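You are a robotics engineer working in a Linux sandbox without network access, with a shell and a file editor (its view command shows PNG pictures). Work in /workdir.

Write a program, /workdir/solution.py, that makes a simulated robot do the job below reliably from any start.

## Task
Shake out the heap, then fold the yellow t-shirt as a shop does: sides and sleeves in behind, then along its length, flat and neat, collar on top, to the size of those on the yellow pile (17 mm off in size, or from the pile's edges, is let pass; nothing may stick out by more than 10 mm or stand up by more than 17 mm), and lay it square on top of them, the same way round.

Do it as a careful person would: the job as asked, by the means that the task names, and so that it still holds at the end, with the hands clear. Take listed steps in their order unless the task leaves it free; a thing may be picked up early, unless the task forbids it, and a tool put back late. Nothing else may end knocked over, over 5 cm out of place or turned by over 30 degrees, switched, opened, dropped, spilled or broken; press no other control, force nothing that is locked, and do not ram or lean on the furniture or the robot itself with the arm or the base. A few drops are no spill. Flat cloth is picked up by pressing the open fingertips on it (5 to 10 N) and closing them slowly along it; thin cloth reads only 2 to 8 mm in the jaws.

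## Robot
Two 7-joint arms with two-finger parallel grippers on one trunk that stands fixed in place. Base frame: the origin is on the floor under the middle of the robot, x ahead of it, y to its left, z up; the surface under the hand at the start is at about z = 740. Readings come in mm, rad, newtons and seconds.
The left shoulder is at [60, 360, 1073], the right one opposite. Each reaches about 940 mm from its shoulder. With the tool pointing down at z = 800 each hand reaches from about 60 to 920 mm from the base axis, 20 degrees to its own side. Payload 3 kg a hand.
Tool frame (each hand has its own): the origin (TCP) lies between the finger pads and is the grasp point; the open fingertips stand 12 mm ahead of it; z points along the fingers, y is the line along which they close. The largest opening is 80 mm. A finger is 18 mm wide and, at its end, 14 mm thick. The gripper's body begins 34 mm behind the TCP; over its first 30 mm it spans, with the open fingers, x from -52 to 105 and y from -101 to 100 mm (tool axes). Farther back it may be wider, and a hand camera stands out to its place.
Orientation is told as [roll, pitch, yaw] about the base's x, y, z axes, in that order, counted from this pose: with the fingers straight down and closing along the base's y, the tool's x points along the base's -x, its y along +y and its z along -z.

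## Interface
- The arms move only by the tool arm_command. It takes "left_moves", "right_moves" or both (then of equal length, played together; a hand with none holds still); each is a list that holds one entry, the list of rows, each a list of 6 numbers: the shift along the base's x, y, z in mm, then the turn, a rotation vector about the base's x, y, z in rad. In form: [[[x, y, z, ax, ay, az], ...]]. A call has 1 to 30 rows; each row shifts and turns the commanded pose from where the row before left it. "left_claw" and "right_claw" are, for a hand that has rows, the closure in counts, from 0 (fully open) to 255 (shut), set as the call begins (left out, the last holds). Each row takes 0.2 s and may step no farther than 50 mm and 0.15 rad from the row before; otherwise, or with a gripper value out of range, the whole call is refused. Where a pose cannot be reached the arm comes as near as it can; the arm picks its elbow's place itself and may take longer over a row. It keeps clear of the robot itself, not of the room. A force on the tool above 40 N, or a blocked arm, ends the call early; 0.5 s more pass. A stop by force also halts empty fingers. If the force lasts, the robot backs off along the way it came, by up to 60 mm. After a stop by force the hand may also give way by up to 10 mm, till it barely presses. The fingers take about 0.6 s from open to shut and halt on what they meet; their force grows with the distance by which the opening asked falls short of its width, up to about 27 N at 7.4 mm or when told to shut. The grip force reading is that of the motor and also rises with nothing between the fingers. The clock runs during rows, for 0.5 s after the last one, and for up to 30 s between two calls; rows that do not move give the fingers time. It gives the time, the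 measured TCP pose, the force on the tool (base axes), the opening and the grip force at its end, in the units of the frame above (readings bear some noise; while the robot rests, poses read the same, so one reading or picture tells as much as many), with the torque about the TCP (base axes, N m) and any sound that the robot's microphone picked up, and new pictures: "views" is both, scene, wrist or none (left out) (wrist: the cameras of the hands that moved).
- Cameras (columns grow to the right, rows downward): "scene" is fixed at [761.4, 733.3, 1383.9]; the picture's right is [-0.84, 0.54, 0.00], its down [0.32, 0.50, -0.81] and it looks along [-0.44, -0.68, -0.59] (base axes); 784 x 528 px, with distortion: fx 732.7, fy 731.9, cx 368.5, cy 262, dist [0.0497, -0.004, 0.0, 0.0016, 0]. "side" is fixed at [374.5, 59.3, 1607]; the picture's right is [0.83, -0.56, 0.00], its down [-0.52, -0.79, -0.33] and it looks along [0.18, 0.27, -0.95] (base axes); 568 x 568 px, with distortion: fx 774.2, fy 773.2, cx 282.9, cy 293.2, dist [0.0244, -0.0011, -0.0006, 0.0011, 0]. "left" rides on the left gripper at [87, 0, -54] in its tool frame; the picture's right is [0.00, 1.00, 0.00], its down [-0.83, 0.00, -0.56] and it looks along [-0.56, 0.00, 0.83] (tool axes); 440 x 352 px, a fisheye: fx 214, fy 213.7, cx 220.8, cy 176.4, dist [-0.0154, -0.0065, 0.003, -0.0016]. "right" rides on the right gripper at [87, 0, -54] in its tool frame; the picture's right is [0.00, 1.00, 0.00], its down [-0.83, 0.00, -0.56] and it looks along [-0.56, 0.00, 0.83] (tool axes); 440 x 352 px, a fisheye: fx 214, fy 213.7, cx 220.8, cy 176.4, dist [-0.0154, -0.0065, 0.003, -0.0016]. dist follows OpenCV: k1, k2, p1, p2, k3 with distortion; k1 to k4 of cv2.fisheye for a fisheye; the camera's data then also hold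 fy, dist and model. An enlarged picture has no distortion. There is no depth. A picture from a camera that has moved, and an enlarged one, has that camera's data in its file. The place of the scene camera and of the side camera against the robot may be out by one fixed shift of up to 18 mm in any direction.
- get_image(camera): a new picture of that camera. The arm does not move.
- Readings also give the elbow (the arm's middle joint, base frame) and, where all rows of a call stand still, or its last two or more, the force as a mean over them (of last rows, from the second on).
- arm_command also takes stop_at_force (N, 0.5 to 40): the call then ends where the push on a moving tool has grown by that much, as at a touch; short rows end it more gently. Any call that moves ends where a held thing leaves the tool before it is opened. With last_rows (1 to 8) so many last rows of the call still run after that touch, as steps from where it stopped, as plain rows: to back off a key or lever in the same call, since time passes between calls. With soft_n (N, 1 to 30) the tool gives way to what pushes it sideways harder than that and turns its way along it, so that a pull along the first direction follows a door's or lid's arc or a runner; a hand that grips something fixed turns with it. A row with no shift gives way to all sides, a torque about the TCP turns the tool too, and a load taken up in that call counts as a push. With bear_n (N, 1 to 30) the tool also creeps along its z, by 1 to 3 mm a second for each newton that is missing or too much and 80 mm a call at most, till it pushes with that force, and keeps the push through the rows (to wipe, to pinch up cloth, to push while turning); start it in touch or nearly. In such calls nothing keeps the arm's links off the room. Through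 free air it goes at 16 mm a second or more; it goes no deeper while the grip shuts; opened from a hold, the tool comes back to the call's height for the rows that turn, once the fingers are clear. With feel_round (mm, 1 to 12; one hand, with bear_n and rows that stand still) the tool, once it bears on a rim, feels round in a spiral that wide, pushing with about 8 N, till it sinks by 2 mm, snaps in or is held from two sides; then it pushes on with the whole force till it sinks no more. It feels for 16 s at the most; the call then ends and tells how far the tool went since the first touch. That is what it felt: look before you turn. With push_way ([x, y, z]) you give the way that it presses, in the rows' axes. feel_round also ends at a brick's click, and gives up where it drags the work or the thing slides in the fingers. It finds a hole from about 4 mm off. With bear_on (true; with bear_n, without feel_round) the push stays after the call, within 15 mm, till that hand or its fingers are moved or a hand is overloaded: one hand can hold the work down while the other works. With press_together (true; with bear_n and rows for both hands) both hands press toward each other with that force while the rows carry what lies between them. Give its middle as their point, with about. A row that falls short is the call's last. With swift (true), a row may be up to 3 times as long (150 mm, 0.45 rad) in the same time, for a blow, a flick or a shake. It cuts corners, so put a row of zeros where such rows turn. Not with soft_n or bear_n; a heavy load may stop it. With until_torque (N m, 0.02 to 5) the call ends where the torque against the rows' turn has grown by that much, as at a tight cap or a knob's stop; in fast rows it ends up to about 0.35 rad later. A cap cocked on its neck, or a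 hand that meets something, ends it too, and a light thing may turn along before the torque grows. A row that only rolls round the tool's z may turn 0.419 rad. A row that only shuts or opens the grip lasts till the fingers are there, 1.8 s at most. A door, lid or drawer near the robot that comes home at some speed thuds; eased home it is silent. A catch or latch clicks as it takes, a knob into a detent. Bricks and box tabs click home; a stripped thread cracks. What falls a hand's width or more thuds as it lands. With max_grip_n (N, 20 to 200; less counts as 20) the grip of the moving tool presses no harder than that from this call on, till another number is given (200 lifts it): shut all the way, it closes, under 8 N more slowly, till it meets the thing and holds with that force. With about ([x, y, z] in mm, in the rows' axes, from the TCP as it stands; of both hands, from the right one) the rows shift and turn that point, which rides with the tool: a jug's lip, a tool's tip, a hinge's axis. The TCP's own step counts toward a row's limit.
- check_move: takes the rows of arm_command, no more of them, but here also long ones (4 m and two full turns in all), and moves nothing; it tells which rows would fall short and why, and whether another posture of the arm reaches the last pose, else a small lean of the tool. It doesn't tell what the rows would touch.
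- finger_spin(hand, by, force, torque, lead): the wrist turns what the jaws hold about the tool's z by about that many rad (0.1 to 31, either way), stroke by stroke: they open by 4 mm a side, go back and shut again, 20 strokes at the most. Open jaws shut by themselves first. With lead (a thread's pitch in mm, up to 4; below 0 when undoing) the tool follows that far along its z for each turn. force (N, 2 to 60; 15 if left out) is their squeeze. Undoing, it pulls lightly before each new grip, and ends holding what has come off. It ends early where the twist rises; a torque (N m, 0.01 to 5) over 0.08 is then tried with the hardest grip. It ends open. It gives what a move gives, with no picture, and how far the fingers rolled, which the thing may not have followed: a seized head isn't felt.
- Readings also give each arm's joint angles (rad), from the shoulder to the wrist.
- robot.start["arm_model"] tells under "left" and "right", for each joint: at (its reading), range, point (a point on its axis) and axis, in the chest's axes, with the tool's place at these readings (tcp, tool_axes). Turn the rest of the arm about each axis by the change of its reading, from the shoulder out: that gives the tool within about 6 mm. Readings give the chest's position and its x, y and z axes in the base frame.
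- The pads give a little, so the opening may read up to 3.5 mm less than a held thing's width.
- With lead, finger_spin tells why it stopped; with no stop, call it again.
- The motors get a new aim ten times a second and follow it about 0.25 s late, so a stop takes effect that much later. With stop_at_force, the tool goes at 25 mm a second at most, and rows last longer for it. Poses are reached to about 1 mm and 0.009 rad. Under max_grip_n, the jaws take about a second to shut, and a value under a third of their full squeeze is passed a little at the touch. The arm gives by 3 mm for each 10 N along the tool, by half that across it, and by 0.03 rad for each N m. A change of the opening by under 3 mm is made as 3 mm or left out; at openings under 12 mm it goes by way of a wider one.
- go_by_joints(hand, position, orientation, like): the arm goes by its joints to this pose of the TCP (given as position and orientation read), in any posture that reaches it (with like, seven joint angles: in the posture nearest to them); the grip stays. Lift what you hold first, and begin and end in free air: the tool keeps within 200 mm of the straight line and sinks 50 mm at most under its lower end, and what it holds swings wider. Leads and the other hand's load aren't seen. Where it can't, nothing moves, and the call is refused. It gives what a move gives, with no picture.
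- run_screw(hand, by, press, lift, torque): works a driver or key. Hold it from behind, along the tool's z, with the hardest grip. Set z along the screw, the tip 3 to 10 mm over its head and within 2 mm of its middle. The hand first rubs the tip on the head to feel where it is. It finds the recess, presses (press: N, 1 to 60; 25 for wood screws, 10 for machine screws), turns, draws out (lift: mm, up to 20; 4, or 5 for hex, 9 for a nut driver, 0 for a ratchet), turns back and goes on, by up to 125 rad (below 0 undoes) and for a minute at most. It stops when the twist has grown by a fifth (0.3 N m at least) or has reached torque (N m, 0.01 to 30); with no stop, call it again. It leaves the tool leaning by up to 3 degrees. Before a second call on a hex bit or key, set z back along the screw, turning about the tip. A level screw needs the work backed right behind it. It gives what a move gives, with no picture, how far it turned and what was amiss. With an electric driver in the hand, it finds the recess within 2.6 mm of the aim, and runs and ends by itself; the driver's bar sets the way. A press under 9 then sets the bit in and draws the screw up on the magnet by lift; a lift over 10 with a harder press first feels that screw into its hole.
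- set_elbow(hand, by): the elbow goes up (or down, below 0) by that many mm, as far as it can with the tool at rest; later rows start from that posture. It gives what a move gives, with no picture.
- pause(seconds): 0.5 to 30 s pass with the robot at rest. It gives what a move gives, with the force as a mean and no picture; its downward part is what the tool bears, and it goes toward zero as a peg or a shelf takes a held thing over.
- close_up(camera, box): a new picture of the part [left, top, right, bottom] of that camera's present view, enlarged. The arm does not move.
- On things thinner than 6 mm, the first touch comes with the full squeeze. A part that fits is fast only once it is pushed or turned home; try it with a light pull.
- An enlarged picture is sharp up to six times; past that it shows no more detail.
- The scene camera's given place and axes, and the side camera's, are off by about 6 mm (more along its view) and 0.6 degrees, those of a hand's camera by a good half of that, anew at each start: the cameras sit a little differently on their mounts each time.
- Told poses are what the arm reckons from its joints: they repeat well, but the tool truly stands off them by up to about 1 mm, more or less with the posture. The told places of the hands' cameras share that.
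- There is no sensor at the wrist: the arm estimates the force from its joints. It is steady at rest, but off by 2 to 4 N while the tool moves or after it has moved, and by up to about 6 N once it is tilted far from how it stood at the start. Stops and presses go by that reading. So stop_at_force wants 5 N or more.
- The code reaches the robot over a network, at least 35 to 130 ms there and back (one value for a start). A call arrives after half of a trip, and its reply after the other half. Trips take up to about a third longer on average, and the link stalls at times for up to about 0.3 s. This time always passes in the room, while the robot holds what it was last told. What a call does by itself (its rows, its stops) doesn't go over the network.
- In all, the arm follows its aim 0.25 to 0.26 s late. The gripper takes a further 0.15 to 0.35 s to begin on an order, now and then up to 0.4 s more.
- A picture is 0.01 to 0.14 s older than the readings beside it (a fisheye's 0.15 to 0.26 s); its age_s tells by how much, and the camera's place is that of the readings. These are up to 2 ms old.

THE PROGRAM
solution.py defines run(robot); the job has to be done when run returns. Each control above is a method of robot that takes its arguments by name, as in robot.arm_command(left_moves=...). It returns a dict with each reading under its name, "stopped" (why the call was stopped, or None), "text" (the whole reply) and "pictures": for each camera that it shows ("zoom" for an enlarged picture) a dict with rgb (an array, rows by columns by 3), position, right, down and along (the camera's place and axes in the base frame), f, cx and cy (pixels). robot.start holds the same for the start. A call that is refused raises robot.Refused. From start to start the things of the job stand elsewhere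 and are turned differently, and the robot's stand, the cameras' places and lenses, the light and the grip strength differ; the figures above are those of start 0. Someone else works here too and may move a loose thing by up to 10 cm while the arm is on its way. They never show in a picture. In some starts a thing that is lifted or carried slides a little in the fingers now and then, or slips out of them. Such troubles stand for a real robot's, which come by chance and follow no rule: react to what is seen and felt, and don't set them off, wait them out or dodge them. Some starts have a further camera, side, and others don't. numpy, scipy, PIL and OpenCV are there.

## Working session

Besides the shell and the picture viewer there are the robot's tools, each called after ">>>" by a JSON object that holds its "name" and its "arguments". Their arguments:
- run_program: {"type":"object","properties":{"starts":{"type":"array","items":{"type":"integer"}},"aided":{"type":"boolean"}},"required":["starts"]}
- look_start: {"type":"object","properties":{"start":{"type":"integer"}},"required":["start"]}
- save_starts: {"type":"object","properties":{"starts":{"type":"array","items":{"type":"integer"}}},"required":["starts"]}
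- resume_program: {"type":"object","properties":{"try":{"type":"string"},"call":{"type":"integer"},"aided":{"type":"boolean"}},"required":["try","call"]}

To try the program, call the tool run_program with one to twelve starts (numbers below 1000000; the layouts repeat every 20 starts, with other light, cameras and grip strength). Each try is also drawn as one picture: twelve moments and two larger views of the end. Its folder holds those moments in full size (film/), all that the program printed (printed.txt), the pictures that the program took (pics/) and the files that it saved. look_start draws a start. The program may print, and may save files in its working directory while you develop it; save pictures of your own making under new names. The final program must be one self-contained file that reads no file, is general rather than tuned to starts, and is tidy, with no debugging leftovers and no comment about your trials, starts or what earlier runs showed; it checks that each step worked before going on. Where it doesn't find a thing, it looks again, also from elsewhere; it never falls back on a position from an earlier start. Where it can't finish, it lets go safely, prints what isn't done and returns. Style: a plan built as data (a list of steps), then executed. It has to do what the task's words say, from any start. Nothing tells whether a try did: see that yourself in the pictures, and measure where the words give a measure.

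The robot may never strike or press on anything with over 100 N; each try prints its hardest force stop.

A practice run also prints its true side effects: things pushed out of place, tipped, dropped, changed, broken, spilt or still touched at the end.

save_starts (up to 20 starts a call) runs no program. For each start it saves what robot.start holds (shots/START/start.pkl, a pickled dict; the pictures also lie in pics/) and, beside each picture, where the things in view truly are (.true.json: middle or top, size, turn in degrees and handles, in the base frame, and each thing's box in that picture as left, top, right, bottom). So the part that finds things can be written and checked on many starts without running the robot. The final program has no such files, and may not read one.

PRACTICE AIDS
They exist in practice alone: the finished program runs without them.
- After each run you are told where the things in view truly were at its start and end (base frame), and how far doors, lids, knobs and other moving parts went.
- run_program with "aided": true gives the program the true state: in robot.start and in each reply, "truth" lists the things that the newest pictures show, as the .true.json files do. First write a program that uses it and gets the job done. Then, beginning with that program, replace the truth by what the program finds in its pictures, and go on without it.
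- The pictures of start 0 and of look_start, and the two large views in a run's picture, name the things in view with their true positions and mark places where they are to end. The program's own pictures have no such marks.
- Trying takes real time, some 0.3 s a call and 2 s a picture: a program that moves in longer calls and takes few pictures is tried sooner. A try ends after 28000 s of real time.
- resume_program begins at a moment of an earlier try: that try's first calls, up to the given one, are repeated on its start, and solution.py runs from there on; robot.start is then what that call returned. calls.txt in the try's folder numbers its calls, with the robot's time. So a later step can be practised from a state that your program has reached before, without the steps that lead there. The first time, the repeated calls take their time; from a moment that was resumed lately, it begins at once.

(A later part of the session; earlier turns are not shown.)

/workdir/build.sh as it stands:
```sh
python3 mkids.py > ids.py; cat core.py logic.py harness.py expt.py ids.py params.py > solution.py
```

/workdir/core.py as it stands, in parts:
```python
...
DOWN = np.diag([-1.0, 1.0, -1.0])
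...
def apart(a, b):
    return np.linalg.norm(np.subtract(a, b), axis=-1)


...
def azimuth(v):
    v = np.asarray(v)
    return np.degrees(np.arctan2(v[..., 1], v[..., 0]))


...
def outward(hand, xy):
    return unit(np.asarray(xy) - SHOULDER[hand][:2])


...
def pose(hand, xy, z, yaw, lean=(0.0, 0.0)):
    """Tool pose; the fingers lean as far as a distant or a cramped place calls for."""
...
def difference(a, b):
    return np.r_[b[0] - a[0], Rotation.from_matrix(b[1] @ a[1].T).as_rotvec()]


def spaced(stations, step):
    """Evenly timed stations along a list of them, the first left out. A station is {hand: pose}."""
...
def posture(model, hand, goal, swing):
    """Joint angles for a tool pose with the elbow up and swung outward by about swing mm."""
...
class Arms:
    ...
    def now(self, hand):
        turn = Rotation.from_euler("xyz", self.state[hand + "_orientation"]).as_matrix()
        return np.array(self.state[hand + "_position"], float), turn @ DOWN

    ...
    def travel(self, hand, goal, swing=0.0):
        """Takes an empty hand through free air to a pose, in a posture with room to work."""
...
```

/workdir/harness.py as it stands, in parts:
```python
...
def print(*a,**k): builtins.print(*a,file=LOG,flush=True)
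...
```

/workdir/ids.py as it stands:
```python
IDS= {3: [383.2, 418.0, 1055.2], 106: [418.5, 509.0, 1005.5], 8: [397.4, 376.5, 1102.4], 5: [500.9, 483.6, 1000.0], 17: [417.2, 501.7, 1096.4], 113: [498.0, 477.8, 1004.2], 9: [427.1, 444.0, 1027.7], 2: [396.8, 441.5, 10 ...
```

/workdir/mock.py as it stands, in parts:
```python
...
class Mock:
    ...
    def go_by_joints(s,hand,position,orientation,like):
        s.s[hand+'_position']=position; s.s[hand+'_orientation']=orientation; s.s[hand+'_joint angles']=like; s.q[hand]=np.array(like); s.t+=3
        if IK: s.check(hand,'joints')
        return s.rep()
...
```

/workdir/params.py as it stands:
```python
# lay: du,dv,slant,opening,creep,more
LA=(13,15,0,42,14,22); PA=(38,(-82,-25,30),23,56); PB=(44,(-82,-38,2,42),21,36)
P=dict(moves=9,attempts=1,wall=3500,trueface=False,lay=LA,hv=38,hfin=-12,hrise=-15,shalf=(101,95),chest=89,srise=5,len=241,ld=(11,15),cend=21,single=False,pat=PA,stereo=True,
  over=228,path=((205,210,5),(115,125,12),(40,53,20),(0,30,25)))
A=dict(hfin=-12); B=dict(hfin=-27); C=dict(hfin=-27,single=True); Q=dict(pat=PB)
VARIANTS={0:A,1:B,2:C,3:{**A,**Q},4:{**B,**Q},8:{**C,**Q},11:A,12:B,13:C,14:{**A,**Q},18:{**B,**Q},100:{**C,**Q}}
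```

View /workdir/tmp/m.png

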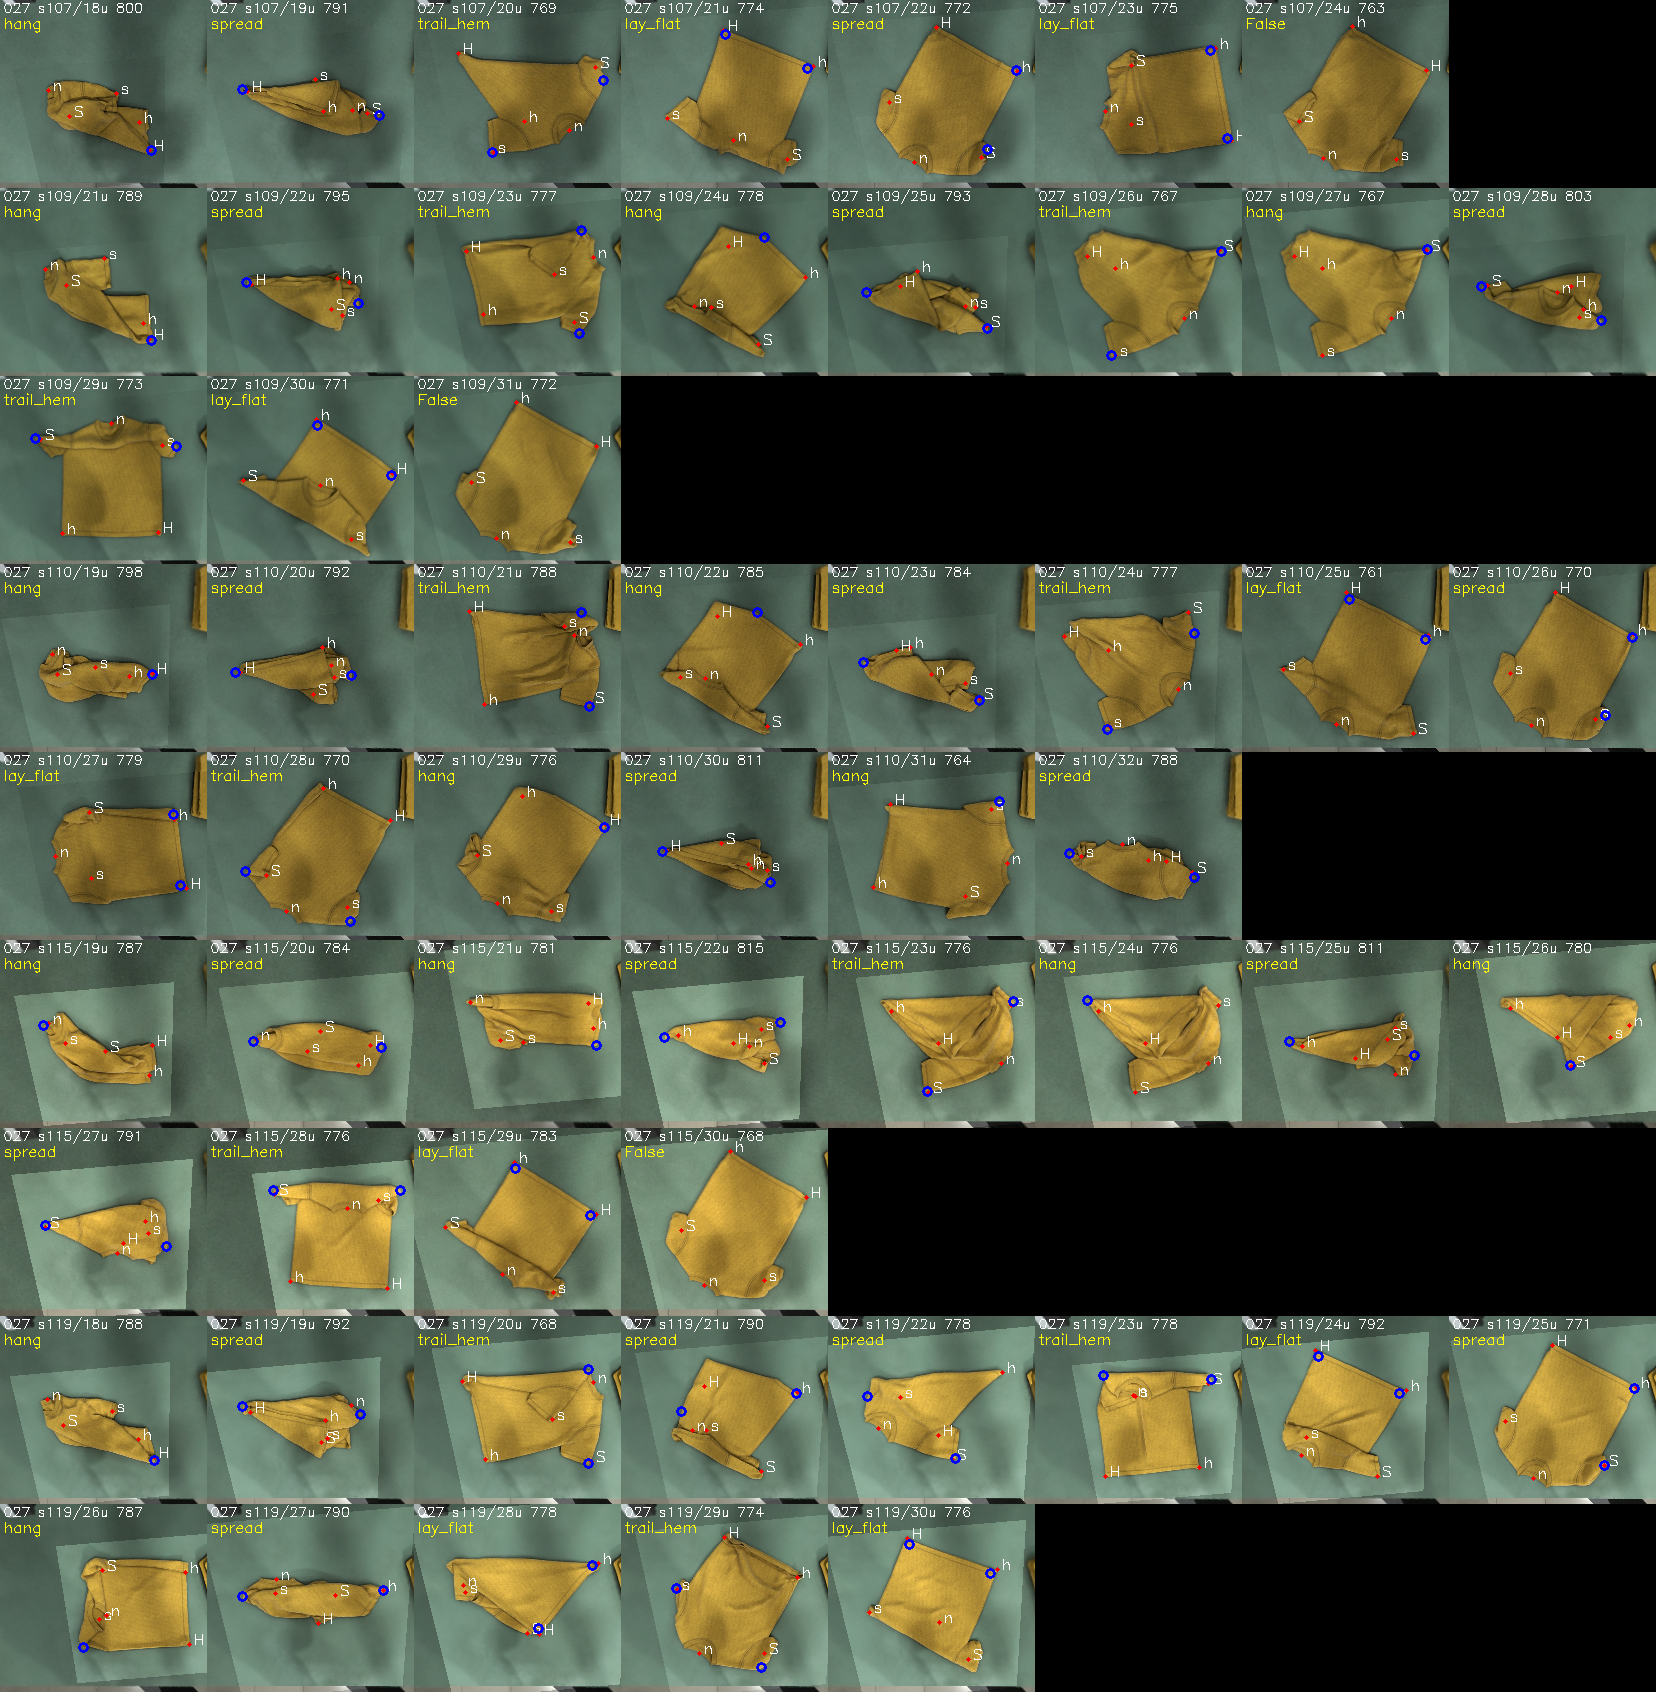

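```bash
cd /workdir && for s in 109 115; do grep -B6 "could not get to" runs/027_start$s/log.txt | cut -c1-330; done; grep -B12 "slipped" runs/027_start105/log.txt | cut -c1-250; grep -h -c "out of reach" runs/031*/log.txt | tr '\n' ' '; grep -h "out of reach" runs/031*/log.txt runs/027*/log.txt | cut -c1-260 | head -30
```

```text
REFUSED go_by_joints it found no way there; nothing moved
 [293 3s] t=655.6  |l [282 528 888] F[ 0  1 -1] o80.0
 [295 2s] t=660.9 ] left hand out of reach, : row 3 (row 3: the arm would meet the robot's body; short by 16.0 mm and 0.0 rad)  |l [305 503 815] F[-1  0  0] o51.9 |r [637 160 801] F[-1 -1  0] o51.9
 [296 1s] t=661.7 ] left hand out of reach, : row 1 (row 1: joint 4 at its end (1 is at the shoulder); short by 24.0 mm and 0.0 rad)  |l [305 503 815] F[-1  0  0] o51.9 |r [636 161 785] F[-2 -2  0] o51.9
 [297 1s] t=662.5 ] left hand out of reach, : row 1 (row 1: joint 4 at its end (1 is at the shoulder); short by 24.0 mm and 0.0 rad)  |l [305 503 815] F[-1  0  0] o51.9 |r [636 160 784] F[-2 -2  0] o51.9
 [298 2s] t=663.3 ] left hand out of reach, : row 1 (row 1: joint 4 at its end (1 is at the shoulder); short by 24.0 mm and 0.0 rad)  |l [305 503 815] F[-1  0  0] o51.9 |r [638 160 785] F[-3 -1  0] o51.9
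Trying again: a hand could not get to the cloth
 [252 2s] t=565.0  |l [631 572 901] F[-3  2  2] o80.2 |r [629 146 902] F[1 0 0] o80.2
SNAP 23 u call 256 wall 3437 {'lies_open': 0.64, 'top_z': 776.0}
MOVE trail_hem [351.5 431.6] [645.9 147.5]
REFUSED go_by_joints it found no way there; nothing moved
 [258 3s] t=576.3  |l [337 452 889] F[0 1 0] o80.2
 [260 1s] t=581.8 stopped in row 3 (left hand): the arm was blocked (arm near the robot's body); the command |l [357 431 826] F[-2  1  0] o52.1 |r [651 155 825] F[0 1 0] o52.1
Trying again: a hand could not get to the cloth
 [47 1s] t=97.4  |l [631 535 901] F[-1  1  0] o79.9 |r [629 146 903] F[-1 -1  0] o79.9
SNAP 6 u call 51 wall 523 {'lies_open': 0.77, 'top_z': 774.0}
flat? [524.2 116. ] 99 0.47 0.66
MOVE spread [545.7 526.9] [267.5 327.4]
REFUSED go_by_joints it found no way there; nothing moved
 [54 3s] t=111.5  |r [251 307 889] F[-1 -1  0] o79.9
 [55 7s] t=113.5  |l [541 512 755] F[-1  0  2] o52.0 |r [282 331 755] F[ 1 -1  1] o52.0
 [56 37s] t=119.1  |l [541 512 755] F[-1  0  5] o4.8 |r [282 330 755] F[ 0 -2  1] o4.4
 [57 25s] t=122.2  |l [ 400  495 1189] F[ 0  0 -1] o4.4 |r [ 400  180 1190] F[ 0 -1  1] o4.1
 [58 21s] t=124.4 stopped in row 7 (right hand): the held thing left the tool; the commanded pose is now the |l [ 400  530 1189] F[-1  1  0] o4.4 |r [ 400  145 1190] F[-1 -1  1] o0.0
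 [59 13s] t=125.7  |l [ 401  529 1188] F[ 1 -2 -2] o4.4 |r [ 407  142 1185] F[ 5 -3 -1] o0.0
 [60 44s] t=130.4  |l [633 517 777] F[-1 -1 -1] o4.8 |r [629 148 781] F[ 1 -2  2] o0.0
Trying again: the cloth slipped out of a hand
0 0 0 0 0 0 0 0 0 0 0 0  [295 2s] t=660.9 ] left hand out of reach, : row 3 (row 3: the arm would meet the robot's body; short by 16.0 mm and 0.0 rad)  |l [305 503 815] F[-1  0  0] o51.9 |r [637 160 801] F[-1 -1  0] o51.9
 [296 1s] t=661.7 ] left hand out of reach, : row 1 (row 1: joint 4 at its end (1 is at the shoulder); short by 24.0 mm and 0.0 rad)  |l [305 503 815] F[-1  0  0] o51.9 |r [636 161 785] F[-2 -2  0] o51.9
 [297 1s] t=662.5 ] left hand out of reach, : row 1 (row 1: joint 4 at its end (1 is at the shoulder); short by 24.0 mm and 0.0 rad)  |l [305 503 815] F[-1  0  0] o51.9 |r [636 160 784] F[-2 -2  0] o51.9
 [298 2s] t=663.3 ] left hand out of reach, : row 1 (row 1: joint 4 at its end (1 is at the shoulder); short by 24.0 mm and 0.0 rad)  |l [305 503 815] F[-1  0  0] o51.9 |r [638 160 785] F[-3 -1  0] o51.9
 [273 1s] t=598.1 ] left hand out of reach, : row 3 (row 3: joint 4 at its end (1 is at the shoulder); short by 7.0 mm and 0.0 rad)  |l [315 515 807] F[0 1 0] o51.8 |r [618 249 803] F[ 1 -1  0] o52.0
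 [285 1s] t=641.4 ] left hand out of reach, : row 1 (row 1: the arm would meet the robot's body; short by 22.0 mm and 0.0 rad)  |l [327 274 879] F[ 1 -2  2] o51.7 |r [632 153 859] F[ 0 -1  0] o51.8
```

```bash
cd /workdir && cat runs/02[357]*/log.txt runs/031*/log.txt | grep -B1 -A1 REFUSED | grep -E "^MOVE|^ \[|REFUSED" | cut -c1-90 | head -40
cat > expt.py <<'E'
def experiment(job):
    a=job.arms; r=job.robot.r; n=int(np.argmin([apart(IDS[k],r.start['left_position']) for k in (0,1,2,3)]))
    xy=np.array([(305,503),(357,431),(345,320),(330,590)][n],float)
    def goto(goal,swing):
        q=posture(r.start['arm_model']['left'],'left',goal,swing)
        try: a.state=r.go_by_joints(hand='left',position=goal[0].tolist(),orientation=Rotation.from_matrix(goal[1]@DOWN).as_euler('xyz').tolist(),like=q.tolist()); return True
        except r.Refused: return False
    def down(yaw):
        st=spaced([{'left':a.now('left')},{'left':pose('left',xy,800,yaw)},{'left':pose('left',xy,756,yaw)}],40); st=[{'left':a.now('left')}]+st
        t=r.check_move(left_moves=[[difference(p['left'],q['left']).tolist() for p,q in zip(st,st[1:])]])['text']
        return t[:110].replace('\n',' ')+' elbow '+str(np.round(a.state['left_elbow']))+str(np.round(a.state['left_joint angles'],1))
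    out=outward('left',xy); c=np.array([520.,400.]); o=outward('left',c)
    eye=pose('left',c+85*o,1170,azimuth(o),-20*o); a.travel('right',pose('right',(330,-170),1000,30))
    for d in (-90,-45,0,45,89):
        yaw=azimuth(out)-7+d; p,ax=pose('left',xy,889,yaw); goal=(p+[-25,25,0],ax)
        for name,swing,via in (('170',170,0),('60',60,0),('-60',-60,0),('via170',170,1)):
            a.travel('left',eye); ok=True
            if via: ok=goto(pose('left',xy+130*out,1000,yaw),swing)
            ok2=goto(goal,swing)
            print(xy,d,name,ok,ok2,down(yaw) if ok2 else '')
E
echo "P['exp']=1" >> params.py; sh build.sh
```

```text
MOVE spread [289.5 269.5] [620.4 147.7]
REFUSED go_by_joints it found no way there; nothing moved
 [80 4s] t=191.3 ] left hand out of reach, : row 10 (row 10: joint 2, 4 at its end (1 is a
 [277 1s] t=576.8  |l [611 642 898] F[ 0  0 -2] o80.0 |r [611 196 899] F[0 0 0] o79.4
REFUSED go_by_joints it found no way there; nothing moved
 [280 3s] t=584.7  |l [ 603  408 1169] F[-1  1 -1] o80.0
MOVE spread [660.2 255.1] [303.  302.8]
REFUSED go_by_joints it found no way there; nothing moved
 [93 5s] t=215.5  right hand out of reach, : row 11 (row 11: the arm would meet the other 
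MOVE spread [579.8 568.5] [306.4 443.3]
REFUSED go_by_joints it found no way there; nothing moved
 [242 3s] t=565.3  right hand out of reach, : row 12 (row 12: the arm would meet the other
MOVE trail_hem [627.4 610.5] [267.6 318.8]
REFUSED go_by_joints it found no way there; nothing moved
 [65 4s] t=136.7  |r [250 301 890] F[ 0  2 -1] o79.9
MOVE trail_hem [305.5 196.4] [640.1 133.5]
REFUSED go_by_joints it found no way there; nothing moved
 [217 3s] t=432.1  |l [282 209 889] F[0 0 0] o79.9
MOVE spread [545.7 526.9] [267.5 327.4]
REFUSED go_by_joints it found no way there; nothing moved
 [54 3s] t=111.5  |r [251 307 889] F[-1 -1  0] o79.9
MOVE spread [356.4 233.9] [617.4 137.9]
REFUSED go_by_joints it found no way there; nothing moved
 [241 2s] t=502.7  |l [317 264 890] F[0 0 0] o80.0
 [33 3s] t=67.9  |l [637 590 898] F[0 0 0] o79.8 |r [639 161 897] F[-2  1  0] o80.0
REFUSED go_by_joints it found no way there; nothing moved
 [36 3s] t=75.1  |l [ 605  408 1169] F[0 1 0] o79.8
MOVE trail_hem [295.7 506.6] [642.  145.5]
REFUSED go_by_joints it found no way there; nothing moved
 [293 3s] t=655.6  |l [282 528 888] F[ 0  1 -1] o80.0
MOVE spread [346.4 228. ] [620.2 157.6]
REFUSED go_by_joints it found no way there; nothing moved
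 [81 3s] t=185.8  |l [309 254 888] F[2 1 1] o80.0
MOVE trail_hem [303.7 522.3] [619.6 233.5]
REFUSED go_by_joints it found no way there; nothing moved
 [271 2s] t=592.4  |l [287 540 889] F[ 2  0 -1] o79.8
MOVE spread [348.5 242.4] [608.6 153.5]
REFUSED go_by_joints it found no way there; nothing moved
 [301 5s] t=665.6  |l [313 270 889] F[2 0 0] o79.8
MOVE spread [364.7 249.5] [620.9 145.8]
```

>>> {"name": "run_program", "arguments": {"starts": [0,1,2,3], "aided": true}}

```text
start 0: the program ran to its end; ended at 95 s after 46 calls; force stops 0; side effects: none; picture: runs/032_start0/film.png
truly, at the start (base frame, mm): yellow t-shirt middle [595.0, 261.0, 767.0], its own corners (two of the hem, then the upper outer ends) [[605.0, 256.0, 741.0], [572.0, 305.0, 741.0], [550.0, 339.0, 742.0], [645.0, 184.0, 741.0]], the middle of its top edge [599.0, 369.0, 743.0], 25% lying open; folded yellow t-shirt middle [695.0, 14.0, 771.0], turned -60.0 degrees
truly, at the end (base frame, mm): yellow t-shirt middle [595.0, 261.0, 767.0], its own corners (two of the hem, then the upper outer ends) [[605.0, 256.0, 741.0], [572.0, 305.0, 741.0], [550.0, 339.0, 742.0], [645.0, 184.0, 741.0]], the middle of its top edge [599.0, 369.0, 743.0], 25% lying open

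start 1: the program ran to its end; ended at 70 s after 41 calls; force stops 0; side effects: none; picture: runs/032_start1/film.png
truly, at the start (base frame, mm): yellow t-shirt middle [599.0, 285.0, 767.0], its own corners (two of the hem, then the upper outer ends) [[604.0, 294.0, 741.0], [554.0, 263.0, 741.0], [519.0, 244.0, 742.0], [679.0, 331.0, 741.0]], the middle of its top edge [492.0, 294.0, 743.0], 24% lying open; folded yellow t-shirt middle [657.0, -64.0, 771.0], turned -93.0 degrees; folded yellow t-shirt middle [667.0, -64.0, 750.0], turned -96.0 degrees
truly, at the end (base frame, mm): yellow t-shirt middle [599.0, 285.0, 767.0], its own corners (two of the hem, then the upper outer ends) [[604.0, 294.0, 741.0], [554.0, 263.0, 741.0], [519.0, 244.0, 742.0], [679.0, 331.0, 741.0]], the middle of its top edge [492.0, 294.0, 743.0], 24% lying open; folded yellow t-shirt middle [657.0, -64.0, 771.0], turned -93.0 degrees; folded yellow t-shirt middle [667.0, -64.0, 750.0], turned -96.0 degrees

start 2: the program ran to its end; ended at 130 s after 51 calls; force stops 0; side effects: none; picture: runs/032_start2/film.png
truly, at the start (base frame, mm): yellow t-shirt middle [601.0, 281.0, 767.0], its own corners (two of the hem, then the upper outer ends) [[608.0, 289.0, 741.0], [552.0, 271.0, 741.0], [514.0, 259.0, 742.0], [689.0, 308.0, 741.0]], the middle of its top edge [499.0, 314.0, 743.0], 24% lying open; folded yellow t-shirt middle [620.0, 41.0, 771.0], turned -99.0 degrees; folded yellow t-shirt middle [630.0, 37.0, 750.0], turned -101.0 degrees
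truly, at the end (base frame, mm): yellow t-shirt middle [601.0, 281.0, 767.0], its own corners (two of the hem, then the upper outer ends) [[608.0, 289.0, 741.0], [552.0, 271.0, 741.0], [514.0, 259.0, 742.0], [689.0, 308.0, 741.0]], the middle of its top edge [499.0, 314.0, 743.0], 24% lying open; folded yellow t-shirt middle [620.0, 41.0, 771.0], turned -99.0 degrees; folded yellow t-shirt middle [630.0, 37.0, 750.0], turned -101.0 degrees

start 3: the program ran to its end; ended at 139 s after 66 calls; force stops 0; side effects: none; picture: runs/032_start3/film.png
truly, at the start (base frame, mm): yellow t-shirt middle [596.0, 288.0, 767.0], its own corners (two of the hem, then the upper outer ends) [[599.0, 298.0, 741.0], [558.0, 255.0, 741.0], [530.0, 227.0, 742.0], [661.0, 353.0, 741.0]], the middle of its top edge [490.0, 268.0, 743.0], 25% lying open; folded yellow t-shirt middle [568.0, -47.0, 771.0], turned -83.0 degrees; folded yellow t-shirt middle [580.0, -38.0, 750.0], turned -86.0 degrees
truly, at the end (base frame, mm): yellow t-shirt middle [596.0, 288.0, 767.0], its own corners (two of the hem, then the upper outer ends) [[599.0, 298.0, 741.0], [558.0, 255.0, 741.0], [530.0, 227.0, 742.0], [661.0, 353.0, 741.0]], the middle of its top edge [490.0, 268.0, 743.0], 25% lying open; folded yellow t-shirt middle [568.0, -47.0, 771.0], turned -83.0 degrees; folded yellow t-shirt middle [580.0, -38.0, 750.0], turned -86.0 degrees
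```

```bash
cd /workdir; cat runs/032*/log.txt | grep -v clock | sed -E 's/ +/ /g' | cut -c1-210
```

```text
[305. 503.] -90 170 True False 
[305. 503.] -90 60 True False 
[305. 503.] -90 -60 True True every row is in reach elbow [ 161. 85. 1218.][-1.6 -1.2 1.4 3. 1.3 1.2 -2.6]
[305. 503.] -90 via170 True False 
[305. 503.] -45 170 True False 
[305. 503.] -45 60 True False 
[305. 503.] -45 -60 True True every row is in reach elbow [ 160. 84. 1217.][-1.6 -1.2 1.4 3. 1.3 1.2 -1.9]
[305. 503.] -45 via170 True False 
[305. 503.] 0 170 True False 
[305. 503.] 0 60 True False 
[305. 503.] 0 -60 True True every row is in reach elbow [ 159. 83. 1214.][-1.6 -1.2 1.4 3. 1.3 1.2 -1.1]
[305. 503.] 0 via170 True False 
[305. 503.] 45 170 True False 
[305. 503.] 45 60 True False 
[305. 503.] 45 -60 True True every row is in reach elbow [ 160. 82. 1211.][-1.6 -1.2 1.4 3. 1.3 1.2 -0.3]
[305. 503.] 45 via170 True False 
[305. 503.] 89 170 True True every row is in reach elbow [ 174. 376. 1379.][ 0.7 0.2 -1.4 2.6 -2.7 -0.6 -2.3]
[305. 503.] 89 60 True True every row is in reach elbow [ 174. 376. 1379.][ 0.6 0.2 -1.4 2.6 -2.7 -0.6 -2.3]
[305. 503.] 89 -60 True True every row is in reach elbow [ 160. 82. 1211.][-1.6 -1.2 1.4 3. 1.3 1.2 0.5]
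[305. 503.] 89 via170 True True every row is in reach elbow [ 173. 377. 1379.][ 0.7 0.2 -1.4 2.6 -2.7 -0.6 -2.3]
[357. 431.] -90 170 True False 
[357. 431.] -90 60 True False 
[357. 431.] -90 -60 True True every row is in reach elbow [ 70. 125. 1300.][-1.3 -0.9 1.2 3. 1.1 0.9 -2.5]
[357. 431.] -90 via170 True False 
[357. 431.] -45 170 True False 
[357. 431.] -45 60 True False 
[357. 431.] -45 -60 True True every row is in reach elbow [ 71. 124. 1299.][-1.3 -0.9 1.2 3. 1.1 0.9 -1.8]
[357. 431.] -45 via170 True False 
[357. 431.] 0 170 True False 
[357. 431.] 0 60 True False 
[357. 431.] 0 -60 True True every row is in reach elbow [ 74. 113. 1287.][-1.3 -0.9 1.3 3. 1.2 1. -1. ]
[357. 431.] 0 via170 True False 
[357. 431.] 45 170 True False 
[357. 431.] 45 60 True False 
[357. 431.] 45 -60 True True every row is in reach elbow [ 73. 109. 1282.][-1.3 -0.9 1.3 3. 1.2 1. -0.2]
[357. 431.] 45 via170 True False 
[357. 431.] 89 170 True False 
[357. 431.] 89 60 True False 
[357. 431.] 89 -60 True True every row is in reach elbow [ 77. 95. 1263.][-1.3 -1. 1.3 3. 1.2 1. 0.5]
[357. 431.] 89 via170 True False 
[345. 320.] -90 170 True True left hand would fall short: row 3, 4 (row 3: joint 1, 7 at its end (1 is at the shoulder); short by 11.0 mm an elbow [ 151. 405. 1383.][ 1.7 -0.2 -1.6 2.6 2.8 -0.6 1.8]
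[345. 320.] -90 60 True True left hand would fall short: row 3, 4 (row 3: joint 1, 7 at its end (1 is at the shoulder); short by 7.0 mm and elbow [ 150. 404. 1384.][ 1.7 -0.2 -1.5 2.6 2.8 -0.5 1.8]
[345. 320.] -90 -60 True True left hand would fall short: row 3, 4 (row 3: joint 1, 7 at its end (1 is at the shoulder); short by 11.0 mm an elbow [ 150. 407. 1383.][ 1.7 -0.2 -1.5 2.6 2.8 -0.6 1.8]
[345. 320.] -90 via170 True True left hand would fall short: row 3, 4 (row 3: joint 1, 7 at its end (1 is at the shoulder); short by 11.0 mm an elbow [ 150. 408. 1383.][ 1.7 -0.2 -1.5 2.6 2.8 -0.6 1.8]
[345. 320.] -45 170 True False 
[345. 320.] -45 60 True False 
[345. 320.] -45 -60 True True every row is in reach elbow [ -64. 59. 1096.][-0.9 -1.5 1.4 3. 1.4 1.5 -1.9]
[345. 320.] -45 via170 True False 
[345. 320.] 0 170 True False 
[345. 320.] 0 60 True False 
[345. 320.] 0 -60 True True every row is in reach elbow [ -67. 61. 1111.][-0.9 -1.5 1.4 3. 1.4 1.5 -1.1]
[345. 320.] 0 via170 True False 
[345. 320.] 45 170 True False 
[345. 320.] 45 60 True False 
[345. 320.] 45 -60 True True every row is in reach elbow [ -64. 59. 1099.][-0.9 -1.5 1.4 3. 1.4 1.5 -0.3]
[345. 320.] 45 via170 True False 
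[345. 320.] 89 170 True True every row is in reach elbow [ 144. 305. 1384.][ 1.5 0.2 -1.6 2.6 -2.8 -0.5 -2.3]
[345. 320.] 89 60 True True every row is in reach elbow [ 144. 302. 1383.][ 1.5 0.2 -1.6 2.6 -2.7 -0.6 -2.3]
[345. 320.] 89 -60 True True every row is in reach elbow [ 144. 302. 1383.][ 1.5 0.2 -1.6 2.6 -2.7 -0.6 -2.3]
[345. 320.] 89 via170 True True every row is in reach elbow [ 144. 301. 1383.][ 1.5 0.2 -1.6 2.6 -2.7 -0.6 -2.3]
[330. 590.] -90 170 True True every row is in reach elbow [ -45. 474. 1361.][ 0.3 -0.5 -1.3 2.8 -0.8 0.7 -1.2]
[330. 590.] -90 60 True True every row is in reach elbow [ 26. 414. 1393.][-0.1 -0.3 -0.8 2.9 -0.4 0.5 -1.5]
[330. 590.] -90 -60 True True every row is in reach elbow [ 110. 332. 1394.][-1.4 -0.3 0.7 2.9 0.4 0.5 -2. ]
[330. 590.] -90 via170 True True every row is in reach elbow [ -44. 474. 1361.][ 0.3 -0.5 -1.3 2.8 -0.8 0.7 -1.2]
[330. 590.] -45 170 True True every row is in reach elbow [ -42. 473. 1362.][ 0.3 -0.5 -1.3 2.8 -0.8 0.7 -0.4]
[330. 590.] -45 60 True True every row is in reach elbow [ 26. 413. 1394.][-0.1 -0.3 -0.8 2.9 -0.4 0.5 -0.7]
[330. 590.] -45 -60 True True every row is in reach elbow [ 111. 332. 1394.][-1.4 -0.3 0.7 2.9 0.4 0.5 -1.3]
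[330. 590.] -45 via170 True True every row is in reach elbow [ -49. 478. 1357.][ 0.3 -0.5 -1.3 2.8 -0.9 0.7 -0.4]
[330. 590.] 0 170 True True every row is in reach elbow [ -41. 471. 1363.][ 0.3 -0.5 -1.3 2.8 -0.8 0.7 0.4]
[330. 590.] 0 60 True True every row is in reach elbow [ 26. 413. 1394.][-0.1 -0.3 -0.8 2.9 -0.4 0.5 0. ]
[330. 590.] 0 -60 True True every row is in reach elbow [ 114. 329. 1394.][-1.5 -0.3 0.8 2.9 0.4 0.5 -0.5]
[330. 590.] 0 via170 True True every row is in reach elbow [ -40. 471. 1363.][ 0.3 -0.5 -1.3 2.8 -0.8 0.7 0.4]
[330. 590.] 45 170 True True every row is in reach elbow [ -39. 469. 1365.][ 0.3 -0.5 -1.2 2.8 -0.8 0.7 1.1]
[330. 590.] 45 60 True True every row is in reach elbow [ 23. 417. 1392.][-0.1 -0.3 -0.8 2.9 -0.4 0.5 0.8]
[330. 590.] 45 -60 True True every row is in reach elbow [ 112. 330. 1394.][-1.5 -0.3 0.7 2.9 0.4 0.5 0.3]
[330. 590.] 45 via170 True True every row is in reach elbow [ -39. 470. 1364.][ 0.3 -0.5 -1.2 2.8 -0.8 0.7 1.1]
[330. 590.] 89 170 True True every row is in reach elbow [ -42. 472. 1362.][ 0.3 -0.5 -1.3 2.8 -0.8 0.7 1.9]
[330. 590.] 89 60 True True every row is in reach elbow [ 27. 412. 1394.][-0.1 -0.3 -0.7 2.9 -0.4 0.5 1.6]
[330. 590.] 89 -60 True True every row is in reach elbow [ 113. 330. 1394.][-1.5 -0.3 0.7 2.9 0.4 0.5 1.1]
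[330. 590.] 89 via170 True True every row is in reach elbow [ -43. 473. 1362.][ 0.3 -0.5 -1.3 2.8 -0.8 0.7 1.9]
```

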